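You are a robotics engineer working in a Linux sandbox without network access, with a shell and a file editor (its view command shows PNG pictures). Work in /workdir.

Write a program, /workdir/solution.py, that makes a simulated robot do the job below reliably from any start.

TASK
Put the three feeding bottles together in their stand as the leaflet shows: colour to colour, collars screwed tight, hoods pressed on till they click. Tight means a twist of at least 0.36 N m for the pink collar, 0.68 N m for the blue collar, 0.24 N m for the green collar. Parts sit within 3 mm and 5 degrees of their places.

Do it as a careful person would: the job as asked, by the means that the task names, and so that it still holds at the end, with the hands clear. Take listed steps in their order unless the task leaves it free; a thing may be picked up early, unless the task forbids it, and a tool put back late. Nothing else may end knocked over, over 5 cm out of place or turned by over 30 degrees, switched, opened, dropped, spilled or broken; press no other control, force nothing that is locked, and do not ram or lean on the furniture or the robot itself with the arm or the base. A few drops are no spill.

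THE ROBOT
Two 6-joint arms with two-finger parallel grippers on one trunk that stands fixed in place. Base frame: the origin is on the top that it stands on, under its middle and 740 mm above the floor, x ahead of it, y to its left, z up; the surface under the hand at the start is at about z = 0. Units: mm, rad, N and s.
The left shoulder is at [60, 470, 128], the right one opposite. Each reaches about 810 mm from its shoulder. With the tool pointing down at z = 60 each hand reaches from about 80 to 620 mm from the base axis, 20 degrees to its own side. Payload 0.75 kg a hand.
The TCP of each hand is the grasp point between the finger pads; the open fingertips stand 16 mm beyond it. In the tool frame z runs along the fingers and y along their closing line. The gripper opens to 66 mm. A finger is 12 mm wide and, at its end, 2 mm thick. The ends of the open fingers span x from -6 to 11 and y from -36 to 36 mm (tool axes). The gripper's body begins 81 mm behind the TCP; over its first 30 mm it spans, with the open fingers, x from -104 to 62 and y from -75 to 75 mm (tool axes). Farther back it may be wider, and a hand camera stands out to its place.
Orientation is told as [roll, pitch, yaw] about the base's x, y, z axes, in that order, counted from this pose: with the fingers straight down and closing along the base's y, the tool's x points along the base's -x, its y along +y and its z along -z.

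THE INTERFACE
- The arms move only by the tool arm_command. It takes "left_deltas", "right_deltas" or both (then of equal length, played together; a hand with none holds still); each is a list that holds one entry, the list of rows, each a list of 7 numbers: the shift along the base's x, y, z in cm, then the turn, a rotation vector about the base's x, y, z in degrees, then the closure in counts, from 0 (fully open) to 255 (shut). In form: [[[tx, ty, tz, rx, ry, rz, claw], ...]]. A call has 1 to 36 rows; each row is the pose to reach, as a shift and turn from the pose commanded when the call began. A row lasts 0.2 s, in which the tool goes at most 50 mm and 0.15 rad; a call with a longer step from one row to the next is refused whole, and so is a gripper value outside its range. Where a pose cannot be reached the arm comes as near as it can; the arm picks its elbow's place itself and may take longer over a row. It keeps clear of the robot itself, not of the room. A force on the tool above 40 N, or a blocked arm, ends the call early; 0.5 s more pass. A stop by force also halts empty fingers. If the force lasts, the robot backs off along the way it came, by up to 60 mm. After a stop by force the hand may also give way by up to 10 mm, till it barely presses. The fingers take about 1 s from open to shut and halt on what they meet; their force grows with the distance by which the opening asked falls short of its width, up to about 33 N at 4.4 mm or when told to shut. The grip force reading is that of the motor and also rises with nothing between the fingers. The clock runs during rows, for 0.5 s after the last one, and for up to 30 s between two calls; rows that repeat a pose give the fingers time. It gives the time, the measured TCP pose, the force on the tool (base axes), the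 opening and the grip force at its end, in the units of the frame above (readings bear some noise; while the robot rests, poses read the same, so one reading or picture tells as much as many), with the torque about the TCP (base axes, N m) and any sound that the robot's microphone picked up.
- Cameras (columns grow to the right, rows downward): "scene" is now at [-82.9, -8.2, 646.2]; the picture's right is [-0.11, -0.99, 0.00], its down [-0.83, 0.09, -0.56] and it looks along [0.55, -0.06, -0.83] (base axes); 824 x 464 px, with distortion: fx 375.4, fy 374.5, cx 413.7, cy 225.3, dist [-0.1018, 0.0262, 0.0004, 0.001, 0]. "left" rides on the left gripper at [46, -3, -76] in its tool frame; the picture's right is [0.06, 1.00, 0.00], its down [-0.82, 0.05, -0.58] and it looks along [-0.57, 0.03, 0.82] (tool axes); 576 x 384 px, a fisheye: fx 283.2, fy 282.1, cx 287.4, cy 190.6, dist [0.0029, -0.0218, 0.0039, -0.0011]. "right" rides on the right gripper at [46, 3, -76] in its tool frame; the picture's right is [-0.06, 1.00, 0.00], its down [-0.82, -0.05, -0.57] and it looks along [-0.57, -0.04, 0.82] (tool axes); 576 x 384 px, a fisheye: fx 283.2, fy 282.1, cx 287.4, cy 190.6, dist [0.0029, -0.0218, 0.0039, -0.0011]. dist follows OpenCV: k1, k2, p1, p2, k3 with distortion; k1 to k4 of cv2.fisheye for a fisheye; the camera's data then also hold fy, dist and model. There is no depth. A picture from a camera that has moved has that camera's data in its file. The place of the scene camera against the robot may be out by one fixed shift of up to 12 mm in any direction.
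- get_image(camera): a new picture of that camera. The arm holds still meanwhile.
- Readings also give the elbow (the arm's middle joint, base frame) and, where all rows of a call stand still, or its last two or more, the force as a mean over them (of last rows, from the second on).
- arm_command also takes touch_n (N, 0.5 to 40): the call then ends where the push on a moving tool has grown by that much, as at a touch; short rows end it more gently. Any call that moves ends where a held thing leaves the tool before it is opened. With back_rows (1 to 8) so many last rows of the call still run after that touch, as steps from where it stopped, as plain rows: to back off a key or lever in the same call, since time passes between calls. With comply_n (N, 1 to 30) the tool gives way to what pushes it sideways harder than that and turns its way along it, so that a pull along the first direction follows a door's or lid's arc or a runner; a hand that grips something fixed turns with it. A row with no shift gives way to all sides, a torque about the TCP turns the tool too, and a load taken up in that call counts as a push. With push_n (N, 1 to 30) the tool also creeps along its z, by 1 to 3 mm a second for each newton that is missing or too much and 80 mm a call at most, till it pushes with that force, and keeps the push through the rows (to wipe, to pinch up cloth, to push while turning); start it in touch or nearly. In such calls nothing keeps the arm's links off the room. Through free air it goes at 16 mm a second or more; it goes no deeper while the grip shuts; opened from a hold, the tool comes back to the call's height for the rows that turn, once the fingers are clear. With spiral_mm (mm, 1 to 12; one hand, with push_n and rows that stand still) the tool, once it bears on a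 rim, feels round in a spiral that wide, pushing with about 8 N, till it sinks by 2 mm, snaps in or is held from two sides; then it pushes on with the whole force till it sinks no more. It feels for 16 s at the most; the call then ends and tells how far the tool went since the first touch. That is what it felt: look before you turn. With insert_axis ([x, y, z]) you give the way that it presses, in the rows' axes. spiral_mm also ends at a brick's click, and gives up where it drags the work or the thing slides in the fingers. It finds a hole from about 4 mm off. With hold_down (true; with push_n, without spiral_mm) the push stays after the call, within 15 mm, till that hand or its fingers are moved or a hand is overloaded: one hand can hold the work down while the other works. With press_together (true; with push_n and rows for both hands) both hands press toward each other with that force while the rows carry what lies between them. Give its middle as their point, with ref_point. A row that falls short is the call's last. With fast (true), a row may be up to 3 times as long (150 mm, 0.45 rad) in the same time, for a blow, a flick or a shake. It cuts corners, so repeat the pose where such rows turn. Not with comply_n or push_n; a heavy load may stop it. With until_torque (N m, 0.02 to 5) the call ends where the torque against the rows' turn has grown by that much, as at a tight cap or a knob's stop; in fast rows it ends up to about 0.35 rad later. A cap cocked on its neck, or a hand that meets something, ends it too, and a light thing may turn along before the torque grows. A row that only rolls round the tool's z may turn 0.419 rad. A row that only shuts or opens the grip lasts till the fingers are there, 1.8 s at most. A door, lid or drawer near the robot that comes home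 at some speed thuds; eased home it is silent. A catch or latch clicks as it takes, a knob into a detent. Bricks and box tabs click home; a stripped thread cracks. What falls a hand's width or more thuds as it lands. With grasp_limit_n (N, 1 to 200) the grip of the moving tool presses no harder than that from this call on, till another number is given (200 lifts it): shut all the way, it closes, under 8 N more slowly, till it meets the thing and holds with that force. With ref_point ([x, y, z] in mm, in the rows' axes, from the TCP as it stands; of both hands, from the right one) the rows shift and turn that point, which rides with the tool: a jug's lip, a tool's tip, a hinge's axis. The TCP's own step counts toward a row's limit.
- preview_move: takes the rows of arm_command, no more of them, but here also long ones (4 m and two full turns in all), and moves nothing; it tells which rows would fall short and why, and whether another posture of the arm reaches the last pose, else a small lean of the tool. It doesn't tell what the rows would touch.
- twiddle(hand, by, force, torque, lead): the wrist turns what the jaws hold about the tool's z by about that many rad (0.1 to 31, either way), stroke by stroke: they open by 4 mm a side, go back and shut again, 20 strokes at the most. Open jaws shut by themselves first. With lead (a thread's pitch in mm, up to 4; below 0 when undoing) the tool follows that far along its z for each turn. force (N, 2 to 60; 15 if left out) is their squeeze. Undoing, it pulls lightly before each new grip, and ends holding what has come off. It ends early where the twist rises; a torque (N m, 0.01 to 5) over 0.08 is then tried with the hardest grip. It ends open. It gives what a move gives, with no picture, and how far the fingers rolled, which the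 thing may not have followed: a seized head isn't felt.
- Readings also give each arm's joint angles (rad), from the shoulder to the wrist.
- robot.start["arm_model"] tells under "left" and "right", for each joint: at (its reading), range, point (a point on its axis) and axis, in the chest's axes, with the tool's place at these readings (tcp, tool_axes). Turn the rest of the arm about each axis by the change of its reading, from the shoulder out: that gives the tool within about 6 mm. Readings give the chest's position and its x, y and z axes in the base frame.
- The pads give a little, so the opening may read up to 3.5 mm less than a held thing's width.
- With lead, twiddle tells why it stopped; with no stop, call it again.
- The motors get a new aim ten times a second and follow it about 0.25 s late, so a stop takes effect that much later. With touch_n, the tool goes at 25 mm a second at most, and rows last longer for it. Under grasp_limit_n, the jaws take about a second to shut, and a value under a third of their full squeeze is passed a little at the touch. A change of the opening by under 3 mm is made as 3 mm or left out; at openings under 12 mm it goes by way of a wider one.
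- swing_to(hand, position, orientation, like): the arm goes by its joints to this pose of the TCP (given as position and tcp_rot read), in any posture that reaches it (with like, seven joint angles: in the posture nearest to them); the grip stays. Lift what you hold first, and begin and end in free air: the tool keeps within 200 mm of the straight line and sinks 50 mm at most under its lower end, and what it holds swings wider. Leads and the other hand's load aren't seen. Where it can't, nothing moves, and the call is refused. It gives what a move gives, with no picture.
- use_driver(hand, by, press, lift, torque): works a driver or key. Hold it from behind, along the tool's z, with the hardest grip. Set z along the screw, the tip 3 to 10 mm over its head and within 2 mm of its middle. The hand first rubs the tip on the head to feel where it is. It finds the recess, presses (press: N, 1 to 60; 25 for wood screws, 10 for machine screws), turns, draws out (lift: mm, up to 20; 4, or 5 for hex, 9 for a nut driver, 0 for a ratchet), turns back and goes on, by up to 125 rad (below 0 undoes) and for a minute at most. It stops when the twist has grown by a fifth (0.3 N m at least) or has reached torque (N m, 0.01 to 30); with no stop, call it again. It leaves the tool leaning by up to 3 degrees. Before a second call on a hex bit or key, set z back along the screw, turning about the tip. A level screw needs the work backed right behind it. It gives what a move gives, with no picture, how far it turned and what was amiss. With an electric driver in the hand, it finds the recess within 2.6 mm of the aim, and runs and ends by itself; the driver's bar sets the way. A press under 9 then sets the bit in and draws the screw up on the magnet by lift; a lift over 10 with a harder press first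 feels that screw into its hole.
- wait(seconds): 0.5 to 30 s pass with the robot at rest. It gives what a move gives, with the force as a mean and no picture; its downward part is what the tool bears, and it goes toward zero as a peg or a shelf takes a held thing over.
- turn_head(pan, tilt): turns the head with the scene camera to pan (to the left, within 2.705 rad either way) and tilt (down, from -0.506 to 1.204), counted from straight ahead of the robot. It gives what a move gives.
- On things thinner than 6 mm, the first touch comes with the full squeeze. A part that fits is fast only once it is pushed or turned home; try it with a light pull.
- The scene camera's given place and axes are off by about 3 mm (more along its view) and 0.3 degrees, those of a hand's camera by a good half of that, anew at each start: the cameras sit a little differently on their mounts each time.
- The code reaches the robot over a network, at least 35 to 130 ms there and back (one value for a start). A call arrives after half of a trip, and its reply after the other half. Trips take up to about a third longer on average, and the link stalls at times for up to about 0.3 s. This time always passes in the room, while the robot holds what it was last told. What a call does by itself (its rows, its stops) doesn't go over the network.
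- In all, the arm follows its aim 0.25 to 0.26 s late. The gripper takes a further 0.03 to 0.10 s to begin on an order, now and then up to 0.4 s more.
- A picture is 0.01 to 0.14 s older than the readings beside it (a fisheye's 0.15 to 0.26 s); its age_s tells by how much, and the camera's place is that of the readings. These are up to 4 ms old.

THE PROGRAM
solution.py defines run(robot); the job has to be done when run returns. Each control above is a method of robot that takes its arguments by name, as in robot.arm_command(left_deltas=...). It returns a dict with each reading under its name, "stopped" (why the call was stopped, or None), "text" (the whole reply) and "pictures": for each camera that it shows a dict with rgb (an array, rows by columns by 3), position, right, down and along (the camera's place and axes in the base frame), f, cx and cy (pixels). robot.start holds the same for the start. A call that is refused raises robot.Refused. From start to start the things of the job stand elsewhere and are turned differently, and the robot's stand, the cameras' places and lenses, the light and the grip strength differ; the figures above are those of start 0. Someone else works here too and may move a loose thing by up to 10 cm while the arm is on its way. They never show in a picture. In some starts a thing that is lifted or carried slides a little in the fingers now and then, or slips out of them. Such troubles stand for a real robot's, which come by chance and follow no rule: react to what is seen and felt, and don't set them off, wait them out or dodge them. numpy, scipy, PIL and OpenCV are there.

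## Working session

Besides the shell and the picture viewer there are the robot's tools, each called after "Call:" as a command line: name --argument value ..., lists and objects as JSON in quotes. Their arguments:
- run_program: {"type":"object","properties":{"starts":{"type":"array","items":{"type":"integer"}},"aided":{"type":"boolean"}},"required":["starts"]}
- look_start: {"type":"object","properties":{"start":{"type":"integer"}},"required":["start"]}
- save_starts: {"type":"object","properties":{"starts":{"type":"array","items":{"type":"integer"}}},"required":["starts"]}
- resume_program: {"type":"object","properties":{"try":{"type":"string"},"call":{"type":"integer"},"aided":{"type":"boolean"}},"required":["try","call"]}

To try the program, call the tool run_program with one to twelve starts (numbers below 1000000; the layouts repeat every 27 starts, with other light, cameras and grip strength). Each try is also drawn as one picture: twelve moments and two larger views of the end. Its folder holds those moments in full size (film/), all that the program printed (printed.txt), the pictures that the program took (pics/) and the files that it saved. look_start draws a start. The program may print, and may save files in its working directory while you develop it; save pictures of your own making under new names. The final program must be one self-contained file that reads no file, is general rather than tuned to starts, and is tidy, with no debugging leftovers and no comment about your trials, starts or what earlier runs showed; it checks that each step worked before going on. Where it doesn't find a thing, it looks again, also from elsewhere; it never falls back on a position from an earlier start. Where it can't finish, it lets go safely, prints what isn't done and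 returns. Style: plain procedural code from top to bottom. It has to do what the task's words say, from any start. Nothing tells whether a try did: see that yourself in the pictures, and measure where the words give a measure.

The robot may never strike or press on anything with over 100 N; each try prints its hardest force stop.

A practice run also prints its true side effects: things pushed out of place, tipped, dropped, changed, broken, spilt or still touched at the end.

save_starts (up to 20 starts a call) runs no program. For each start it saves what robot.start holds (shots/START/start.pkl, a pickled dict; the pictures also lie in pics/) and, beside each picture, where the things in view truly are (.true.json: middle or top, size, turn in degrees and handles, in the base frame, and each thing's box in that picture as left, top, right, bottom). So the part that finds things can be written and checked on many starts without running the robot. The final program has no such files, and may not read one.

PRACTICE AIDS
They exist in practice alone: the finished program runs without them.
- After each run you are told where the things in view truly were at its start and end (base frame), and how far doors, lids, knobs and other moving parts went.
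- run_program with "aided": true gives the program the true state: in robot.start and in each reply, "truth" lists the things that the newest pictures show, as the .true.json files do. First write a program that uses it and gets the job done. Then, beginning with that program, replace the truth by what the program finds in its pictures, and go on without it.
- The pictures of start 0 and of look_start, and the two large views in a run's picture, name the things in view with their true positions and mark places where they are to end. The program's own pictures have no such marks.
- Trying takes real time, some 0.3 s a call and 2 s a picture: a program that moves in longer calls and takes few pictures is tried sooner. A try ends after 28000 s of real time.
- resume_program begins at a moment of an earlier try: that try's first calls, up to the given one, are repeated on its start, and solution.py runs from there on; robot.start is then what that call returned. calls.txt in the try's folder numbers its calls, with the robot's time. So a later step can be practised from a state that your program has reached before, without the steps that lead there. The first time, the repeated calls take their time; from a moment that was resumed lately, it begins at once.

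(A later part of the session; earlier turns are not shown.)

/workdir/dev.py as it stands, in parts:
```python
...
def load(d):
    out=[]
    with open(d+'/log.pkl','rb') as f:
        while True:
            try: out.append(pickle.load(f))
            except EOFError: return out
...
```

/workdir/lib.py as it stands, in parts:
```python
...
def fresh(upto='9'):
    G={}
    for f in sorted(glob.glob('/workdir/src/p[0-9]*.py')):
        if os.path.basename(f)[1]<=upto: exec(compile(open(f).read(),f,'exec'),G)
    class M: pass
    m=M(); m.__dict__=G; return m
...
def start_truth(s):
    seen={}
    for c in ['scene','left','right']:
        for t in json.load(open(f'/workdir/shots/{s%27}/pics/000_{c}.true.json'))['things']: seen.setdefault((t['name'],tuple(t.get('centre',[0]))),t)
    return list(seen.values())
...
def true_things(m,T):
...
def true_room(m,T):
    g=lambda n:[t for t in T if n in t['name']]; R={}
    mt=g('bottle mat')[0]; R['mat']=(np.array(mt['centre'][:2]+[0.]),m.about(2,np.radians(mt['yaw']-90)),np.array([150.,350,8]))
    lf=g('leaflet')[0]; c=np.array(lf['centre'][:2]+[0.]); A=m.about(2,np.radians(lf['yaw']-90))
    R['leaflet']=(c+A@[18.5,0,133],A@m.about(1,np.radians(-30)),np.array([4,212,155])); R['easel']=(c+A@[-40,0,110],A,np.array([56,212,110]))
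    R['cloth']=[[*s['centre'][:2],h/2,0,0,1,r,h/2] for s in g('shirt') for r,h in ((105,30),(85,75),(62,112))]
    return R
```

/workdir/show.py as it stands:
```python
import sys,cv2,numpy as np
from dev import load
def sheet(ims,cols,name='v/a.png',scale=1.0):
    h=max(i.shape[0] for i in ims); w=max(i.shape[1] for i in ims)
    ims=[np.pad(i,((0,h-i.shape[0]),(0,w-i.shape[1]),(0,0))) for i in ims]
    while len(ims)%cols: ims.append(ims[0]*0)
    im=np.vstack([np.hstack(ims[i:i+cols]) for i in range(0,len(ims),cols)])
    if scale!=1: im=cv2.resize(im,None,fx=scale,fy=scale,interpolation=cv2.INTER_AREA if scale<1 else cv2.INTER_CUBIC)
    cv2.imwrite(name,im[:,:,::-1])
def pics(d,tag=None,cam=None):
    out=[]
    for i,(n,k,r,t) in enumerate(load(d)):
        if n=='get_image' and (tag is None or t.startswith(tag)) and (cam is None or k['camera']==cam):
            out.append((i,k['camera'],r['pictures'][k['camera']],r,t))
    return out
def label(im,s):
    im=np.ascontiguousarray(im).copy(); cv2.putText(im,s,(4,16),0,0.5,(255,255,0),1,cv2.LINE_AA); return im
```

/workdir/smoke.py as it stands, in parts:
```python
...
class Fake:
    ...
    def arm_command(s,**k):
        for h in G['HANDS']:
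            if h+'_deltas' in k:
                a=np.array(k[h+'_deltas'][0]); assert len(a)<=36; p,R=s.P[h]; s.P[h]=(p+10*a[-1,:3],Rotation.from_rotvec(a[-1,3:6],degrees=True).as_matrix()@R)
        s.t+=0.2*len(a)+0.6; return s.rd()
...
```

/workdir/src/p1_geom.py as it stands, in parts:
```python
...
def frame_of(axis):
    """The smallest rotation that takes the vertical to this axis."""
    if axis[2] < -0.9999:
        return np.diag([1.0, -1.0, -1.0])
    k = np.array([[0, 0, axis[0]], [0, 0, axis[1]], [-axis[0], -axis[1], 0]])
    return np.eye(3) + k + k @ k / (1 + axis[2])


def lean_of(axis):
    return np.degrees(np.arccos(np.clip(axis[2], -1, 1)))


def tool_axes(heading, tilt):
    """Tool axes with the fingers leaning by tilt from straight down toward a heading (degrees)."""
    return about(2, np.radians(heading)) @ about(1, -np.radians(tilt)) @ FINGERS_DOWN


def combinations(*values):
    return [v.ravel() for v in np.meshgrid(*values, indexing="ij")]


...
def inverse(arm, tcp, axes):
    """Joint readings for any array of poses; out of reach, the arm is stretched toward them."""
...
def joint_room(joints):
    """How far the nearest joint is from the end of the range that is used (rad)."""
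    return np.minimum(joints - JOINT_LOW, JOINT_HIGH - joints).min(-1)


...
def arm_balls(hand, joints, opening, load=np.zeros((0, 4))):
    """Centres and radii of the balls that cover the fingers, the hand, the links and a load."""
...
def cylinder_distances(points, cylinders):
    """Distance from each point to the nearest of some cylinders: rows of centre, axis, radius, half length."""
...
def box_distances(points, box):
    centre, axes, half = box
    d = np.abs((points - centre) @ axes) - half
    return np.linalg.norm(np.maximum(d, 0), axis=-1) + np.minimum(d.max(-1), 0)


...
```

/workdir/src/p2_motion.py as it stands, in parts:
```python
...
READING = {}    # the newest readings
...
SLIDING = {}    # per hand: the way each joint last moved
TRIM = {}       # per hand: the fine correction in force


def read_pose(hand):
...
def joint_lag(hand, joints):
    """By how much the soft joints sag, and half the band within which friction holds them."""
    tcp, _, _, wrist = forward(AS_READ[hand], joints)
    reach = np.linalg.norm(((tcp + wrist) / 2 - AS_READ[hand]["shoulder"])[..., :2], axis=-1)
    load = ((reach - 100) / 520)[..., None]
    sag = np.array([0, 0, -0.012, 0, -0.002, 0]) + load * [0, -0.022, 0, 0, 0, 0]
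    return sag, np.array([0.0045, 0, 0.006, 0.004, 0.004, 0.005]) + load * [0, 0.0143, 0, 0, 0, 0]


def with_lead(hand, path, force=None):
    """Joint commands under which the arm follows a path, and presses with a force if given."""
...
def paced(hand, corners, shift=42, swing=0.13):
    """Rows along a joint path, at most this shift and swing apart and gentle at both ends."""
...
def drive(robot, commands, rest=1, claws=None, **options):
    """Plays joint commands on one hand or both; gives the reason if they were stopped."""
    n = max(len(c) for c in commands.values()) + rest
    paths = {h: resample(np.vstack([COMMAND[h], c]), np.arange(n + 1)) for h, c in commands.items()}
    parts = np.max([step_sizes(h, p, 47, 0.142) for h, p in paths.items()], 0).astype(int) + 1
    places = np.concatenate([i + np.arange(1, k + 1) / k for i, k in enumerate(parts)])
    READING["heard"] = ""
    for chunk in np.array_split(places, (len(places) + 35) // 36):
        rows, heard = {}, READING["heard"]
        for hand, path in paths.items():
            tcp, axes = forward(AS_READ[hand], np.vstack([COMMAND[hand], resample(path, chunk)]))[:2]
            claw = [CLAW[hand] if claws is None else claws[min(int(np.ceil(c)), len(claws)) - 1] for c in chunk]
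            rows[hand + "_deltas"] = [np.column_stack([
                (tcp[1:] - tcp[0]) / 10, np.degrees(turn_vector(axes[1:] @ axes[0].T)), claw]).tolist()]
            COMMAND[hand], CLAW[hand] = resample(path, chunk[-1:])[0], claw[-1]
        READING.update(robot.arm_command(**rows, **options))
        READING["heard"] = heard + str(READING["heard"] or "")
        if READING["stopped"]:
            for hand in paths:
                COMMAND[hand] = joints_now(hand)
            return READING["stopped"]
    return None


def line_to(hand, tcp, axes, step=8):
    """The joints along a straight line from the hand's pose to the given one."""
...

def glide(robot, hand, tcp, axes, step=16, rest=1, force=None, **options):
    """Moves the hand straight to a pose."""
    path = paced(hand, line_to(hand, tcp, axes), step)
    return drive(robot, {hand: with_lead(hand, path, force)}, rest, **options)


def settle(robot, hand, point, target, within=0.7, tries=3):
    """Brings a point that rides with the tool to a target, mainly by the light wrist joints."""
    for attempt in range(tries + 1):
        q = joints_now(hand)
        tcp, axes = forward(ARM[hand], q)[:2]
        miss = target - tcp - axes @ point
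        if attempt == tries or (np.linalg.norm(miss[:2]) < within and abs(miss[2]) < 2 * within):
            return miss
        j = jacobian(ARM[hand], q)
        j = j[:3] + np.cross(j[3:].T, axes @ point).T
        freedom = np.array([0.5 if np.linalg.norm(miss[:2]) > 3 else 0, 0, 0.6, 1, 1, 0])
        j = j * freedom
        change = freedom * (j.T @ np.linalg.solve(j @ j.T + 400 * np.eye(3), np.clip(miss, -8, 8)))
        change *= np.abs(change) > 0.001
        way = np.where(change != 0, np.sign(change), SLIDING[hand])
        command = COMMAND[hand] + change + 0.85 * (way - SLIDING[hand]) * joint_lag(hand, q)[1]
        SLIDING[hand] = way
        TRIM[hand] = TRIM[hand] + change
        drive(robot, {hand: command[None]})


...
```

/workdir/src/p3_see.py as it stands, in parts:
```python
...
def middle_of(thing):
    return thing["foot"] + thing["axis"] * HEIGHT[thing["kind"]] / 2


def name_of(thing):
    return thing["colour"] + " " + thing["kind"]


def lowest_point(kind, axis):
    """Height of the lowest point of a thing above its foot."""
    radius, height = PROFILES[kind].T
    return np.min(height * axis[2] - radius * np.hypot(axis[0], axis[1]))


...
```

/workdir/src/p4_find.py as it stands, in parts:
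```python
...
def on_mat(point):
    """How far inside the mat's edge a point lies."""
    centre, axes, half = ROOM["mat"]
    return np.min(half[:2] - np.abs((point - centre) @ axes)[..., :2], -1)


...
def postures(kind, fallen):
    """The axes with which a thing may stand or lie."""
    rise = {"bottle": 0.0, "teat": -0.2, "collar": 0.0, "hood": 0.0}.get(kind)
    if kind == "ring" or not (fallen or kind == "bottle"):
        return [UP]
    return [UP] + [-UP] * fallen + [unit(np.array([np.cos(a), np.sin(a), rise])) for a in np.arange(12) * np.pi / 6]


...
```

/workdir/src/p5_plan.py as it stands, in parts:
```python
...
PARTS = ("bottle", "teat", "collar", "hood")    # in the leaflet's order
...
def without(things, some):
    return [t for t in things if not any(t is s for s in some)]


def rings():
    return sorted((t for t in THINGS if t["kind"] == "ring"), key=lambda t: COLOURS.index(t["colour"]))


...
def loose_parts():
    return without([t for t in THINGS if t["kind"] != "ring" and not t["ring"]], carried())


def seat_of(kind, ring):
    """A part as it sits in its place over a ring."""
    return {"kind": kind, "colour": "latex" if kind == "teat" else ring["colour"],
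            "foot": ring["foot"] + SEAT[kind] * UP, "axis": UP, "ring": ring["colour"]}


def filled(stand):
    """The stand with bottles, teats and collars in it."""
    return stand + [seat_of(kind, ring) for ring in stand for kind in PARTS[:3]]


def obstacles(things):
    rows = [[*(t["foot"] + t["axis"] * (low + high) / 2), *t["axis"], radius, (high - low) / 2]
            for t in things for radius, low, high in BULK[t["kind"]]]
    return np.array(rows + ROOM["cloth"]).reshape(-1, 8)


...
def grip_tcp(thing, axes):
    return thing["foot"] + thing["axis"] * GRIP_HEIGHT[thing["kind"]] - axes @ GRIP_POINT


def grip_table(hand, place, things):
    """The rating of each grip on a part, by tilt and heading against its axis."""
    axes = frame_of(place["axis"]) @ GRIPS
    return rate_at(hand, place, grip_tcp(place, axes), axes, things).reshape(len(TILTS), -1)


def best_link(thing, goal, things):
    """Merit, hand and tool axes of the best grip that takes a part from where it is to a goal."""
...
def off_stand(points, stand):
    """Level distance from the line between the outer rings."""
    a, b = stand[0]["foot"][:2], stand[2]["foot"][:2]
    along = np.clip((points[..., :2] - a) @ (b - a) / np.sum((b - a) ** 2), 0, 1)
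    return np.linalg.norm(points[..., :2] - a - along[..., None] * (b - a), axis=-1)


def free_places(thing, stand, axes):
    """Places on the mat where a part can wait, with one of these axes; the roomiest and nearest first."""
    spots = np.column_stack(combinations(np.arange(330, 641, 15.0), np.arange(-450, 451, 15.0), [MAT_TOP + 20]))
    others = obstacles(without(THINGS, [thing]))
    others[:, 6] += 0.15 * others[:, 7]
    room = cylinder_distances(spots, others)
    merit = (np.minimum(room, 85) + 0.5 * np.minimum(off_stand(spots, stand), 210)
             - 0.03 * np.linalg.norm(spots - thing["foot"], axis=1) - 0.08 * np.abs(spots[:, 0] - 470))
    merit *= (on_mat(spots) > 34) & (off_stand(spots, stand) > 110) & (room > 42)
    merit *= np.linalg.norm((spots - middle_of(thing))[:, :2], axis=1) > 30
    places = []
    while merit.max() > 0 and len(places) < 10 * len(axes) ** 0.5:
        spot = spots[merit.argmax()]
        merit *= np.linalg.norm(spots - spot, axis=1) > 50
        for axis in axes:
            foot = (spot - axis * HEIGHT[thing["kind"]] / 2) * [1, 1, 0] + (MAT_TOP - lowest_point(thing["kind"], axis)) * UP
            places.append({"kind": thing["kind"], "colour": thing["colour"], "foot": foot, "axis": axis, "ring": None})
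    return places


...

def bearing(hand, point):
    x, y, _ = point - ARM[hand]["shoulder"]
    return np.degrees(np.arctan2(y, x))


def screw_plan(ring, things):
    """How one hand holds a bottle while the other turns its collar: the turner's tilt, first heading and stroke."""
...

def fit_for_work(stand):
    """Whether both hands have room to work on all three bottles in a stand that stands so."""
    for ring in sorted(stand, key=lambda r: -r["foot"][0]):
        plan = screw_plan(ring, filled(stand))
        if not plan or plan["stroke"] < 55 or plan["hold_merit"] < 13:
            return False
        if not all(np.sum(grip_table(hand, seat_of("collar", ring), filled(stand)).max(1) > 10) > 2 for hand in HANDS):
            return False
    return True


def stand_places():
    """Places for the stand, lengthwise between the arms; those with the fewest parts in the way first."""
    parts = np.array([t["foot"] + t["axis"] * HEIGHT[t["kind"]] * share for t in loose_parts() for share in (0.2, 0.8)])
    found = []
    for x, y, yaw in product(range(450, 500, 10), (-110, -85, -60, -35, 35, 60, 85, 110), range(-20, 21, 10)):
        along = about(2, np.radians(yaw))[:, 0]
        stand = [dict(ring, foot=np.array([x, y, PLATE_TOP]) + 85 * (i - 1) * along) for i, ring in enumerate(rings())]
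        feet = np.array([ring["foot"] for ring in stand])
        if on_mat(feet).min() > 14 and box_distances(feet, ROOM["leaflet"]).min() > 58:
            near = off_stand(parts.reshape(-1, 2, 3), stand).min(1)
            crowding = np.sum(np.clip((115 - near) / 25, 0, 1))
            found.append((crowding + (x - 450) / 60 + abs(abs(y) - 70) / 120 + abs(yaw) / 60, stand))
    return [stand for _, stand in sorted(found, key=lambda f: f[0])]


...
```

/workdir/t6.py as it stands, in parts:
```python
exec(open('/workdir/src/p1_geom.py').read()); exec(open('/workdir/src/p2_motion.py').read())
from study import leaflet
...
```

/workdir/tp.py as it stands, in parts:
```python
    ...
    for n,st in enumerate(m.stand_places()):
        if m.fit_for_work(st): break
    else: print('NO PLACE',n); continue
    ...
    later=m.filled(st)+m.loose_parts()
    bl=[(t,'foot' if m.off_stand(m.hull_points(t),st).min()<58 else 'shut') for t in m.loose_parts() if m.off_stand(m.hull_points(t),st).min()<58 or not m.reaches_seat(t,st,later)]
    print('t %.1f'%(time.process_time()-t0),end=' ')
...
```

```bash
cd /workdir; python3 - <<'E'
s=open('src/p2_motion.py').read()
s=s.replace('''TRIM = {}       # per hand: the fine correction in force
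''','''TRIM = {}       # per hand: the fine correction in force
SOUNDS = []     # what the microphone has picked up
''')
s=s.replace('''    READING["heard"] = ""
    for chunk in np.array_split(places, (len(places) + 35) // 36):
        rows, heard = {}, READING["heard"]
''','''    for chunk in np.array_split(places, (len(places) + 35) // 36):
        rows = {}
''')
s=s.replace('''        READING.update(robot.arm_command(**rows, **options))
        READING["heard"] = heard + str(READING["heard"] or "")
''','''        reply = robot.arm_command(**rows, **options)
        READING.update(reply)
        SOUNDS.append(str(reply.get("heard") or ""))
''')
s=s.replace('''    sag = np.array([0, 0, -0.012, 0, -0.002, 0]) + load * [0, -0.022, 0, 0, 0, 0]
    return sag, np.array([0.0045, 0, 0.006, 0.004, 0.004, 0.005]) + load * [0, 0.0143, 0, 0, 0, 0]''','''    sag = np.array([0, -0.002, -0.0097, 0, -0.0016, 0]) + load * [0, -0.022, 0, 0, 0, 0]
    return sag, np.array([0.0054, 0, 0.008, 0.0036, 0.0024, 0.0063]) + load * [0, 0.0145, 0, 0, 0, 0]''')
a=s.index('def glide'); b=s.index('def settle')
s=s[:a]+'''def glide(robot, hand, tcp, axes, step=16, rest=1, push=0):
    """Moves the hand straight to a pose, and presses down there if a push is given."""
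    path = paced(hand, line_to(hand, tcp, axes), step)
    force = np.zeros((len(path) + 1, 3))
    force[-1] = -push * UP
    return drive(robot, {hand: with_lead(hand, np.vstack([path, path[-1]]), force)}, rest)


'''+s[b:]
s=s.replace("def glide(robot, hand, tcp, axes, step=16, rest=1, push=0)","def glide(robot, hand, tcp, axes, step=16, rest=0, push=0)")
open('src/p2_motion.py','w').write(s)

s=open('src/p5_plan.py').read()
s=s.replace('''    return sorted((t for t in THINGS if t["kind"] == "ring"), key=lambda t: COLOURS.index(t["colour"]))
''','''    """The stand's rings, from one end to the other."""
    found = [t for t in THINGS if t["kind"] == "ring"]
    end = max(found, key=lambda t: sum(np.linalg.norm(t["foot"] - o["foot"]) for o in found), default=None)
    return sorted(found, key=lambda t: np.linalg.norm(t["foot"] - end["foot"]))
''')
s=s.replace('''def filled(stand):
    """The stand with bottles, teats and collars in it."""
    return stand + [seat_of(kind, ring) for ring in stand for kind in PARTS[:3]]
''','''def filled(stand, last="collar"):
    """The stand with all parts in it up to a kind."""
    return stand + [seat_of(kind, ring) for ring in stand for kind in PARTS[:PARTS.index(last) + 1]]
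''')
a=s.index('def free_places'); b=s.index('def bearing')
s=s[:a]+'''def free_places(thing, stand, axes, hands):
    """Places on the mat where these hands can let a part wait with one of some axes; the best first."""
    spots = np.column_stack(combinations(np.arange(330, 641, 15.0), np.arange(-450, 451, 15.0), [MAT_TOP + 20]))
    others = obstacles(without(THINGS, [thing]))
    others[:, 6] += 0.15 * others[:, 7]
    room = cylinder_distances(spots, others)
    reach = np.min([np.linalg.norm(spots - ARM[hand]["shoulder"], axis=1) for hand in hands], 0)
    merit = (np.minimum(room, 85) + 0.5 * np.minimum(off_stand(spots, stand), 210)
             - 0.03 * np.linalg.norm(spots - thing["foot"], axis=1) - 0.08 * np.abs(spots[:, 0] - 470))
    merit *= (on_mat(spots) > 34) & (off_stand(spots, stand) > 105) & (room > 42) & (reach < 740)
    merit *= np.linalg.norm((spots - middle_of(thing))[:, :2], axis=1) > 30
    places = []
    while merit.max() > 0 and len(places) < 24:
        spot = spots[merit.argmax()]
        merit *= np.linalg.norm(spots - spot, axis=1) > 44
        for axis in axes:
            foot = spot - axis * HEIGHT[thing["kind"]] / 2
            foot[2] = MAT_TOP - lowest_point(thing["kind"], axis)
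            places.append({"kind": thing["kind"], "colour": thing["colour"], "foot": foot, "axis": axis, "ring": None})
    return places


def reaches_seat(place, part, stand):
    """Whether a part can be taken from a place straight to a seat in this stand when its turn comes."""
    kind = part["kind"]
    later = filled(stand, kind) + [t for t in without(loose_parts(), [part]) if PARTS.index(t["kind"]) >= PARTS.index(kind)]
    return any(best_link(place, seat_of(kind, ring), later)[0] > 4
               for ring in stand if part["colour"] in (ring["colour"], "latex"))


def waiting_place(part, stand):
    """A place to which a part can be moved now, upright or else on its side, and from which it gets to its seat."""
    hands = [hand for hand in HANDS if grip_table(hand, part, THINGS).any()]
    for axes in ([UP], postures(part["kind"], True)[2::3]) if hands else ():
        for place in free_places(part, stand, axes, hands):
            if best_link(part, place, THINGS)[0] > 3 and reaches_seat(place, part, stand):
                return place
    return None


'''+s[b:]
a=s.index('def fit_for_work'); b=s.index('def stand_places')
s=s[:a]+'''def fit_for_work(stand, demand):
    """Whether both hands have room to work on all three bottles in a stand that stands so."""
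    for ring in sorted(stand, key=lambda r: -r["foot"][0]):
        plan = screw_plan(ring, filled(stand))
        if not plan or plan["stroke"] < 55 * demand or plan["hold_merit"] < 15 * demand:
            return False
        tables = [grip_table(hand, seat_of("collar", ring), filled(stand)) for hand in HANDS]
        if min(np.sum(table.max(1) > 10) for table in tables) < 3 * demand:
            return False
    return True


'''+s[b:]
open('src/p5_plan.py','w').write(s)
s=open('tp.py').read()
s=s.replace("m.fit_for_work(st)","m.fit_for_work(st,1)").replace("m.reaches_seat(t,st,later)","m.reaches_seat(t,t,st)")
open('tp.py','w').write(s)
E
timeout 570 python3 tp.py
```

```text
0 15 try 0 [450.  60.] 10 t 0.3 t 0.8 | green collar shut [359. -78.] 0 -> (array([525., 255.]), 0) link 12.2 left [('l', 11, 110, 28), ('l', 18, 110, 23), ('l', 32, 80, 15)]
1 15 try 0 [460. -60.] 0 t 0.3 t 0.7 | latex teat foot [388. -49.] 0 -> (array([ 510., -300.]), 0) link 5.1 right [('r', 11, 110, 26), ('r', 25, 110, 25), ('r', 32, 70, 19)]
2 15 try 1 [460. -85.] 20 t 0.6 t 0.8 | blue bottle shut [ 519. -469.] 90 -> (array([ 615., -330.]), 0) link 13.6 right [('r', 4, 110, 15), ('r', 18, 110, 17), ('r', 32, 55, 24)]
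3 15 try 0 [450. -85.] 10 t 0.3 t 0.8 link 13.6 right [('r', 25, 110, 23), ('r', 11, 110, 23), ('r', 25, 70, 21)]
4 15 try 7 [450. -85.] 10 t 0.6 t 0.7 | green hood foot [367. -43.] 0 -> (array([ 405., -330.]), 0) link 13.7 right [('r', 4, 110, 24), ('r', 18, 110, 24), ('r', 32, 65, 22)]
5 15 try 8 [ 450. -110.] 10 t 0.4 t 0.8 link 12.1 right [('r', 18, 110, 25), ('r', 18, 110, 24), ('r', 32, 70, 21)]
6 15 try 0 [450. -60.] -10 t 0.3 t 0.7 | green collar foot [363. -64.] 0 -> (array([ 495., -330.]), 0) | green hood shut [448. 182.] 0 -> (array([510. , 170.8]), 90) link 13.5 right [('r', 11, 110, 28), ('r', 18, 110, 23), ('r', 32, 80, 15)]
7 15 try 1 [450.  60.] -10 t 0.4 t 0.8 link 12.4 left [('l', 11, 110, 23), ('l', 18, 110, 23), ('l', 32, 60, 24)]
8 15 try 5 [460. -60.] 0 t 0.5 t 0.7 | green collar shut [673. -30.] 11 -> None | green hood foot [371. -33.] 0 -> (array([540., 240.]), 0) link 14.3 right [('r', 4, 110, 26), ('r', 25, 110, 25), ('r', 32, 70, 19)]
9 15 try 0 [460. -60.] 0 t 0.4 t 0.7 link 11.7 right [('r', 4, 110, 26), ('r', 25, 110, 25), ('r', 32, 70, 19)]
10 15 try 1 [450. -85.] 10 t 0.4 t 0.7 | pink collar shut [635. -18.] 0 -> (array([465., 135.]), 0) | green collar foot [437. -46.] 0 -> (array([ 495., -285.]), 0) link 15.0 right [('r', 4, 110, 24), ('r', 11, 110, 23), ('r', 25, 70, 21)]
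11 15 try 0 [450. -60.] -10 t 0.3 t 0.7 | green hood shut [367. 131.] 0 -> None link 15.0 right [('r', 18, 110, 28), ('r', 18, 110, 23), ('r', 32, 80, 15)]
12 15 try 1 [450. -35.] -10 t 0.3 t 0.7 link 12.9 right [('r', 11, 110, 21), ('r', 25, 110, 24), ('r', 32, 85, 17)]
13 15 NO PLACE 191
14 15 try 0 [460.  60.] 0 t 0.4 t 0.7 link 13.5 left [('l', 4, 110, 24), ('l', 25, 110, 24), ('l', 32, 70, 19)]
15 15 try 10 [460. -85.] 0 t 0.4 t 0.7 | green collar shut [655. -45.] 0 -> None link 9.3 right [('r', 18, 110, 27), ('r', 25, 105, 23), ('r', 32, 55, 17)]
16 15 try 0 [450.  35.] 10 t 0.3 t 0.7 | latex teat shut [647.  16.] 0 -> (array([390., 225.]), 0) link 11.8 left [('l', 18, 110, 27), ('l', 25, 110, 24), ('l', 32, 85, 17)]
17 15 try 0 [450.  60.] 10 t 0.3 t 0.7 | latex teat foot [375.  95.] 0 -> (array([ 390., -240.]), 0) | pink collar shut [655.  53.] 17 -> (array([390., 285.]), 0) | green collar shut [ 541. -216.] 0 -> (array([ 393.5, -330. ]), 90) link 11.9 left [('l', 11, 110, 28), ('l', 18, 110, 23), ('l', 32, 80, 15)]
18 15 try 0 [450. -60.] 10 t 0.4 t 0.8 link 15.0 right [('r', 11, 110, 23), ('r', 25, 110, 25), ('r', 32, 60, 24)]
19 15 try 0 [450. -60.] 10 t 0.4 t 0.7 | pink bottle shut [502. 440.] 90 -> (array([390., 285.]), 0) | latex teat foot [ 366. -120.] 0 -> (array([ 555., -330.]), 0) | pink collar shut [650.  -4.] 0 -> (array([ 390., -330.]), 0) link 13.5 right [('r', 11, 110, 24), ('r', 25, 110, 25), ('r', 32, 60, 24)]
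20 15 try 3 [460.  60.] -10 t 0.4 t 0.8 link 11.9 left [('l', 32, 110, 23), ('l', 25, 110, 25), ('l', 32, 60, 23)]
21 15 try 0 [450. -60.] 10 t 0.3 t 0.7 link 12.1 right [('r', 11, 110, 24), ('r', 25, 110, 25), ('r', 32, 60, 24)]
22 15 try 0 [460. -85.] 0 t 0.3 t 0.6 | latex teat foot [376. -49.] 0 -> (array([ 465., -300.]), 0) | green collar shut [634.  -5.] 0 -> (array([ 390., -375.]), 0) | green hood shut [374. 105.] 0 -> (array([630., 240.]), 0) link 15.0 right [('r', 4, 110, 27), ('r', 18, 110, 23), ('r', 32, 75, 17)]
23 15 try 0 [450. -60.] -10 t 0.3 t 0.7 | latex teat shut [670. -19.] 18 -> None | green hood shut [370. 124.] 0 -> (array([615. , 125.8]), 90) link 15.0 right [('r', 11, 110, 28), ('r', 18, 110, 22), ('r', 32, 80, 15)]
24 15 try 0 [450. -60.] 10 t 0.3 t 0.8 link 15.0 right [('r', 25, 110, 23), ('r', 25, 110, 25), ('r', 32, 60, 24)]
25 15 try 0 [460. -60.] 0 t 0.3 t 0.6 link 13.5 right [('r', 18, 110, 26), ('r', 25, 110, 25), ('r', 32, 70, 19)]
26 15 try 0 [460.  60.] 0 t 0.3 t 0.7 link 12.0 left [('l', 4, 110, 26), ('l', 25, 110, 24), ('l', 32, 70, 19)]
```

```bash
cd /workdir; cat > /tmp/q.py <<'E'
import sys; sys.path.insert(0,'/workdir')
from lib import *
np.set_printoptions(precision=0,suppress=True,linewidth=200)
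def tb(m,h,t,things):
    a=m.grip_table(h,t,things).max(1); return {int(k):int(v) for k,v in zip(m.TILTS,a) if v>0}
for s,pos,n in [(8,(673,-30),5),(11,(367,131),0),(15,(655,-45),10),(23,(670,-19),0),(6,(448,182),0),(17,(541,-216),0),(2,(519,-469),1)]:
    m=fresh('5'); T=start_truth(s); m.THINGS[:]=true_things(m,T); m.ROOM.update(true_room(m,T))
    t=min(m.THINGS,key=lambda t:np.linalg.norm(m.middle_of(t)[:2]-pos)); print('---',s,m.name_of(t),t['axis']*100,[(m.name_of(o),m.middle_of(o)[:2]) for o in m.THINGS if o is not t and np.linalg.norm(m.middle_of(o)-m.middle_of(t))<150],'leaflet',m.ROOM['leaflet'][0])
    st=m.stand_places()[n]
    for h in m.HANDS:
        print(h,'now',tb(m,h,t,m.THINGS),'alone',tb(m,h,t,[t]))
        r=[r for r in st if t['colour'] in(r['colour'],'latex')][-1]
        print('     seat',r['foot'],tb(m,h,m.seat_of(t['kind'],r),m.filled(st,t['kind'])))
m=fresh('5'); T=start_truth(13); m.THINGS[:]=true_things(m,T); m.ROOM.update(true_room(m,T)); print(m.ROOM)
for st in m.stand_places()[:14]:
    print([r['foot'][:2] for r in st],[(p['turner'][0],int(p['tilt']),int(p['stroke']),int(p['hold_merit'])) if p else None for p in [m.screw_plan(r,m.filled(st)) for r in st]],[[int(np.sum(m.grip_table(h,m.seat_of('collar',r),m.filled(st)).max(1)>10)) for h in m.HANDS] for r in st])
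E
python3 /tmp/q.py 2>&1 | cut -c1-260
```

```text
--- 8 green collar [19. -0. 98.] [('latex teat', array([561.,  45.]))] leaflet [218. -36. 133.]
left now {} alone {}
     seat [545. -60.  18.] {60: 11, 67: 17, 75: 20, 82: 20, 90: 19, 97: 18, 105: 16}
right now {} alone {}
     seat [545. -60.  18.] {30: 19, 37: 24, 45: 21, 52: 23, 60: 25, 67: 27, 75: 26, 82: 26, 90: 25, 97: 24, 105: 22}
--- 11 green hood [  0.   0. 100.] [('pink collar', array([514., 142.]))] leaflet [228. -23. 133.]
left now {-22: 29, -15: 28, -7: 28, 0: 28, 7: 28, 15: 28, 22: 28, 30: 28, 37: 21} alone {-22: 29, -15: 28, -7: 28, 0: 28, 7: 28, 15: 28, 22: 28, 30: 28, 37: 29, 45: 29, 52: 29, 60: 28}
     seat [534. -75.  18.] {82: 17, 90: 16, 97: 15}
right now {} alone {}
     seat [534. -75.  18.] {30: 15, 37: 22, 45: 25, 52: 28, 60: 29, 67: 29, 75: 29, 82: 29, 90: 28, 97: 28, 105: 26, 112: 25}
--- 15 green collar [  0.   0. 100.] [('latex teat', array([ 652., -162.])), ('latex teat', array([578.,  37.]))] leaflet [ 217. -118.  133.]
left now {} alone {}
     seat [545. -85.  18.] {67: 12, 75: 16, 82: 18, 90: 18, 97: 16, 105: 8}
right now {} alone {}
     seat [545. -85.  18.] {30: 17, 37: 20, 45: 23, 52: 25, 60: 27, 67: 27, 75: 27, 82: 26, 90: 25, 97: 24, 105: 23}
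--- 23 latex teat [31.  0. 95.] [] leaflet [221. -69. 133.]
left now {} alone {}
     seat [534. -75.  18.] {52: 14, 60: 23, 67: 27, 75: 27, 82: 26, 90: 25, 97: 23, 105: 19, 112: 7}
right now {} alone {}
     seat [534. -75.  18.] {30: 29, 37: 29, 45: 29, 52: 29, 60: 29, 67: 29, 75: 29, 82: 29, 90: 29, 97: 29, 105: 29, 112: 28}
--- 6 green hood [  0.   0. 100.] [('green ring', array([468.,  65.])), ('pink bottle', array([415., 270.])), ('pink collar', array([367.,  79.]))] leaflet [223. -55. 133.]
left now {-22: 29, -15: 28, -7: 28, 0: 28, 7: 28, 15: 28, 22: 28, 30: 28, 37: 29, 45: 22, 52: 11} alone {-22: 29, -15: 28, -7: 28, 0: 28, 7: 28, 15: 28, 22: 28, 30: 28, 37: 29, 45: 29, 52: 29, 60: 28}
     seat [534. -75.  18.] {82: 17, 90: 16, 97: 15}
right now {} alone {}
     seat [534. -75.  18.] {30: 15, 37: 22, 45: 25, 52: 28, 60: 29, 67: 29, 75: 29, 82: 29, 90: 28, 97: 28, 105: 26, 112: 25}
--- 17 green collar [  0.   0. 100.] [('pink ring', array([ 467., -105.])), ('latex teat', array([ 602., -260.])), ('pink hood', array([ 506., -287.]))] leaflet [223. -37. 133.]
left now {} alone {}
     seat [534.  75.  18.] {30: 24, 37: 23, 45: 26, 52: 28, 60: 29, 67: 29, 75: 29, 82: 28, 90: 28, 97: 27, 105: 26}
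right now {-22: 22, -15: 22, -7: 21, 0: 21, 7: 21, 15: 21, 22: 21, 30: 22, 37: 23, 45: 21, 52: 13} alone {-22: 22, -15: 22, -7: 21, 0: 21, 7: 21, 15: 21, 22: 21, 30: 22, 37: 23, 45: 23, 52: 24, 60: 21}
     seat [534.  75.  18.] {67: 8, 75: 12, 82: 16, 90: 16, 97: 7}
--- 2 blue bottle [100.  -2.   0.] [] leaflet [219.  73. 133.]
left now {} alone {}
     seat [460. -85.  18.] {45: 22, 52: 23, 60: 22, 67: 22, 75: 24, 82: 22, 90: 14}
right now {75: 27, 82: 29, 90: 29, 97: 29, 105: 29, 112: 29, 120: 25, 127: 15} alone {75: 27, 82: 29, 90: 29, 97: 29, 105: 29, 112: 29, 120: 25, 127: 15}
     seat [460. -85.  18.] {-22: 25, -15: 29, -7: 29, 7: 29, 15: 29, 22: 25, 30: 23, 37: 24, 45: 24, 52: 24, 60: 24, 67: 25, 75: 25, 82: 25, 90: 24, 97: 23}
{'mat': (array([502., -70.,   0.]), array([[ 1., -0.,  0.],
       [ 0.,  1.,  0.],
       [ 0.,  0.,  1.]]), array([150., 350.,   8.])), 'leaflet': (array([ 227., -145.,  133.]), array([[ 1., -0., -0.],
       [ 0.,  1., -0.],
       [ 0.,  0.,  1.]]), array([  4, 212, 155])), 'easel': (array([ 169., -146.,  110.]), array([[ 1., -0.,  0.],
       [ 0.,  1.,  0.],
       [ 0.,  0.,  1.]]), array([ 56, 212, 110])), 'cloth': [[313.0, 459.0, 15.0, 0, 0, 1, 105, 15.0], [313.0, 459.0, 37.5, 0, 0, 1, 85, 37.5], [313.0, 459.0, 56.0, 0, 0, 1, 62, 56.0]]}
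[array([366., -70.]), array([450., -85.]), array([ 534., -100.])] [('r', 18, 110, 27), ('r', 32, 100, 22), None] [[11, 14], [9, 13], [0, 11]]
[array([366.,  70.]), array([450.,  85.]), array([534., 100.])] [None, None, None] [[17, 2], [18, 0], [14, 0]]
[array([366., -45.]), array([450., -60.]), array([534., -75.])] [('r', 25, 110, 26), ('r', 32, 55, 24), None] [[13, 14], [10, 11], [3, 10]]
[array([366.,  45.]), array([450.,  60.]), array([534.,  75.])] [None, None, None] [[17, 6], [16, 0], [12, 0]]
[array([375., -85.]), array([460., -85.]), array([545., -85.])] [('r', 18, 110, 25), ('r', 32, 95, 24), None] [[11, 17], [9, 11], [5, 10]]
[array([375.,  85.]), array([460.,  85.]), array([545.,  85.])] [None, None, None] [[19, 1], [16, 0], [12, 0]]
[array([370., -31.]), array([450., -60.]), array([530., -89.])] [('r', 32, 105, 28), ('r', 32, 55, 21), None] [[13, 11], [10, 11], [0, 10]]
[array([370.,  31.]), array([450.,  60.]), array([530.,  89.])] [('l', 32, 80, 5), None, None] [[15, 6], [15, 0], [14, 0]]
[array([370., -56.]), array([450., -85.]), array([ 530., -114.])] [('r', 25, 110, 28), ('r', 32, 100, 19), None] [[11, 13], [8, 13], [0, 12]]
[array([370.,  56.]), array([450.,  85.]), array([530., 114.])] [None, None, None] [[16, 4], [17, 0], [14, 0]]
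[array([376., -70.]), array([460., -85.]), array([ 544., -100.])] [('r', 25, 110, 27), ('r', 32, 100, 21), None] [[11, 15], [8, 11], [0, 11]]
[array([376.,  70.]), array([460.,  85.]), array([544., 100.])] [None, None, None] [[18, 1], [16, 0], [13, 0]]
[array([ 366., -100.]), array([450., -85.]), array([534., -70.])] [('r', 4, 110, 20), ('r', 32, 80, 25), None] [[10, 17], [9, 13], [7, 9]]
[array([366., 100.]), array([450.,  85.]), array([534.,  70.])] [None, None, None] [[19, 0], [18, 0], [12, 0]]
```

```bash
cd /workdir; cat > why.py <<'E'
from lib import *
np.set_printoptions(precision=1,suppress=True,linewidth=200)
def why(m,h,t,things=None,n=4,tilts=None):
    ti,he=m.combinations(np.arange(-22,151,2.5) if tilts is None else tilts,np.arange(0,360,2.5)); axes=m.frame_of(t['axis'])@m.tool_axes(he,ti); tcp=m.grip_tcp(t,axes)
    st=np.array([tcp,tcp-70*axes[...,2],tcp+m.LIFT[t['kind']]*m.UP]); q=m.inverse(m.ARM[h],st,axes); room=m.joint_room(q); ok=room.min(0)>-0.2
    if not ok.any(): print('  ',h,'out of reach'); return
    q=q[:,ok]; room=room[:,ok]; C,r=m.arm_balls(h,q,m.OPENING[t['kind']])
    lf=np.minimum(m.box_distances(C,m.ROOM['leaflet']),m.box_distances(C,m.ROOM['easel']))-r; fl=np.minimum(C[...,2],m.box_distances(C,m.ROOM['mat']))-r
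    th=m.cylinder_distances(C,m.obstacles(m.without(things or m.THINGS,[t])))-r
    sc=np.min([room.min(0)*60+3,lf.min((0,2))-4,fl.min((0,2))*2+2,th.min((0,2))],0)
    for i in np.argsort(-sc)[:n]: print('  ',h,'tilt',ti[ok][i],'head',he[ok][i],'room',(room[:,i]*100).round(0),'elbow',q[0,i,2].round(2),'leaf %.0f ball %d'%(lf[:,i].min(),lf[:,i].min(0).argmin()),'floor %.1f ball %d'%(fl[:,i].min(),fl[:,i].min(0).argmin()),'things %.0f'%th[:,i].min())
if __name__=='__main__':
  for s,pos in [(8,(673,-30)),(15,(655,-45)),(23,(670,-19)),(0,(665,-15)),(17,(655,53))]:
    m=fresh('5'); T=start_truth(s); m.THINGS[:]=true_things(m,T); m.ROOM.update(true_room(m,T))
    t=min(m.THINGS,key=lambda t:np.linalg.norm(m.middle_of(t)[:2]-pos)); print('---',s,m.name_of(t),m.middle_of(t),round(m.lean_of(t['axis'])),'leaflet',m.ROOM['leaflet'][0])
    for h in m.HANDS: why(m,h,t,n=3)
  for s in range(27):
    T=start_truth(s); g=lambda n:[t for t in T if n in t['name']][0]; print(s,g('leaflet')['centre'][:2],g('leaflet')['yaw'],end=' | ')
E
python3 why.py
```

```text
--- 8 green collar [673. -30.  17.] 11 leaflet [218.4 -36.1 133. ]
   left tilt 78.0 head 327.5 room [-20.  -4.  -9.] elbow 0.47 leaf 77 ball 37 floor -15.5 ball 25 things -21
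   left tilt 78.0 head 325.0 room [-19. -18.  -8.] elbow 0.49 leaf 82 ball 37 floor -15.9 ball 25 things -21
   left tilt 78.0 head 320.0 room [-18. -14.  -7.] elbow 0.5 leaf 90 ball 37 floor -16.9 ball 25 things -16
   right tilt 65.5 head 40.0 room [0. 0. 8.] elbow 0.74 leaf 40 ball 37 floor 4.9 ball 25 things 11
   right tilt 68.0 head 22.5 room [-1.  4.  8.] elbow 0.74 leaf 12 ball 37 floor 3.6 ball 25 things 20
   right tilt 65.5 head 42.5 room [-1.  5.  7.] elbow 0.73 leaf 44 ball 37 floor 4.3 ball 25 things 4
--- 15 green collar [655. -45.  20.] 0 leaflet [ 217.4 -118.4  133. ]
   left tilt 65.5 head 327.5 room [-20.  -2. -12.] elbow 0.42 leaf 123 ball 36 floor -7.0 ball 25 things -9
   left tilt 65.5 head 325.0 room [-18.  -8.  -9.] elbow 0.46 leaf 129 ball 36 floor -7.0 ball 25 things -13
   left tilt 65.5 head 320.0 room [-16. -17.  -7.] elbow 0.49 leaf 140 ball 36 floor -7.0 ball 25 things -16
   right tilt 58.0 head 62.5 room [ 2. 29. 10.] elbow 0.77 leaf 7 ball 38 floor 4.5 ball 0 things 4
   right tilt 55.5 head 62.5 room [ 0. 28.  8.] elbow 0.72 leaf 7 ball 38 floor 4.3 ball 0 things 8
   right tilt 58.0 head 65.0 room [-1. 26.  7.] elbow 0.72 leaf 11 ball 38 floor 4.5 ball 0 things 6
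--- 23 latex teat [670. -19.  26.] 18 leaflet [221.5 -69.  133. ]
   left tilt 80.5 head 332.5 room [-13.  -2.  -6.] elbow 0.53 leaf 87 ball 36 floor -0.9 ball 25 things -2
   left tilt 80.5 head 330.0 room [-11.  -8.  -4.] elbow 0.57 leaf 92 ball 37 floor -1.6 ball 25 things -6
   left tilt 80.5 head 335.0 room [-15.   4.  -9.] elbow 0.48 leaf 80 ball 36 floor -0.3 ball 25 things 3
   right tilt 75.5 head 42.5 room [1. 3. 8.] elbow 0.79 leaf 38 ball 38 floor 3.3 ball 25 things 25
   right tilt 78.0 head 22.5 room [0. 4. 7.] elbow 0.77 leaf 9 ball 38 floor 4.7 ball 25 things 39
   right tilt 75.5 head 45.0 room [-0.  9.  7.] elbow 0.77 leaf 42 ball 38 floor 2.3 ball 25 things 19
--- 0 latex teat [665. -15.  27.] 27 leaflet [216.5 -29.  133. ]
   left tilt 85.5 head 320.0 room [-6. -6.  1.] elbow 0.68 leaf 93 ball 37 floor 0.6 ball 25 things 24
   left tilt 85.5 head 317.5 room [-7. -0.  1.] elbow 0.67 leaf 97 ball 37 floor -0.6 ball 25 things 19
   left tilt 88.0 head 332.5 room [-7. -4. -0.] elbow 0.64 leaf 70 ball 37 floor 1.5 ball 25 things 7
   right tilt 88.0 head 22.5 room [2. 5. 9.] elbow 0.82 leaf 17 ball 37 floor 3.1 ball 25 things 11
   right tilt 85.5 head 22.5 room [1. 3. 8.] elbow 0.78 leaf 18 ball 37 floor 7.5 ball 25 things 17
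   right tilt 88.0 head 20.0 room [ 1. 11.  8.] elbow 0.78 leaf 13 ball 37 floor 3.8 ball 25 things 13
--- 17 pink collar [655.  53.  19.] 17 leaflet [223.5 -36.6 133. ]
   left tilt 73.0 head 342.5 room [12. 12. 21.] elbow 0.97 leaf 75 ball 37 floor 6.4 ball 10 things 20
   left tilt 68.0 head 340.0 room [11. 11. 19.] elbow 0.9 leaf 81 ball 37 floor 6.5 ball 10 things 35
   left tilt 70.5 head 342.5 room [11. 14. 19.] elbow 0.92 leaf 76 ball 37 floor 6.2 ball 10 things 27
   right tilt 83.0 head 35.0 room [-20.  -6.  -9.] elbow 0.47 leaf 15 ball 37 floor -14.0 ball 25 things -4
   right tilt 83.0 head 42.5 room [-19.  -7.  -8.] elbow 0.5 leaf 26 ball 37 floor -16.3 ball 25 things -10
   right tilt 83.0 head 45.0 room [-20.   4.  -8.] elbow 0.49 leaf 28 ball 37 floor -17.2 ball 25 things -12
0 [198.0, -30.0] 93.0 | 1 [195.0, -86.0] 95.0 | 2 [201.0, 72.0] 92.0 | 3 [196.0, -7.0] 90.0 | 4 [194.0, -102.0] 92.0 | 5 [201.0, -130.0] 89.0 | 6 [205.0, -54.0] 87.0 | 7 [197.0, -10.0] 89.0 | 8 [200.0, -38.0] 96.0 | 9 [197.0, -69.0] 88.0 | 10 [203.0, -17.0] 92.0 | 11 [210.0, -22.0] 88.0 | 12 [203.0, 2.0] 91.0 | 13 [209.0, -145.0] 91.0 | 14 [205.0, 91.0] 98.0 | 15 [199.0, -120.0] 95.0 | 16 [193.0, 9.0] 97.0 | 17 [205.0, -36.0] 88.0 | 18 [211.0, 34.0] 90.0 | 19 [195.0, 35.0] 86.0 | 20 [199.0, -36.0] 83.0 | 21 [197.0, -40.0] 92.0 | 22 [200.0, -30.0] 95.0 | 23 [203.0, -68.0] 87.0 | 24 [198.0, 18.0] 88.0 | 25 [198.0, -7.0] 91.0 | 26 [198.0, -35.0] 90.0 | 
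```

```bash
cd /workdir; python3 - <<'E'
import pickle,json
s=pickle.load(open('shots/12/start.pkl','rb'))
am=s['arm_model']['right']
print(am.keys() if isinstance(am,dict) else type(am))
for j in am['joints']: print(j['at'],j['range'])
E
python3 - <<'E'
import sys; sys.path.insert(0,'/workdir')
from lib import *
ims=[cv2.imread(f'/workdir/runs/018_start13/film/{f}')[:,:,::-1] for f in sorted(os.listdir('/workdir/runs/018_start13/film'))[-3:]]
print(sorted(os.listdir('/workdir/runs/018_start13/film')),[i.shape for i in ims])
E
```

```text
dict_keys(['at', 'range', 'point', 'axis', 'slides', 'tcp', 'tool_axes'])
['00_0s.png', '01_6s.png', '02_6s.png', '03_9s.png', '04_15s.png', '05_22s.png', '06_28s.png', '07_34s.png', '08_40s.png', '09_45s.png', '10_51s.png', '11_51s.png'] [(400, 640, 3), (400, 640, 3), (400, 640, 3)]Traceback (most recent call last):
  File "<stdin>", line 5, in <module>
KeyError: 'joints'
```

```bash
cd /workdir; python3 - <<'E'
import pickle,json
s=pickle.load(open('shots/12/start.pkl','rb'))
am=s['arm_model']['right']
print(am['at'],am['range'],am['point'])
E
ls runs/018_start13/pics | head -8; ls runs/018_start13/pics | grep scene
```

```text
[0.90408, 0.29706, 0.0, 1.05348, 0.00157, 1.81392, 0.89692] [[-3.05433, 3.05433], [-1.81514, 1.22173], [0.0, 0.0], [0.03491, 3.10669], [-3.05433, 3.05433], [-1.8326, 2.19911], [-3.05433, 3.05433]] [[60.0, -470.0, -48.0], [60.0, -470.0, 0.0], [60.0, -470.0, 0.0], [149.5, -356.2, 269.5], [270.2, -202.9, 313.1], [330.6, -126.2, 335.0], [329.0, -128.0, 230.2]]
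000_left.json
000_left.png
000_right.json
000_right.png
000_scene.json
000_scene.png
006_scene.json
006_scene.png
000_scene.json
000_scene.png
006_scene.json
006_scene.png
010_scene.json
010_scene.png
```

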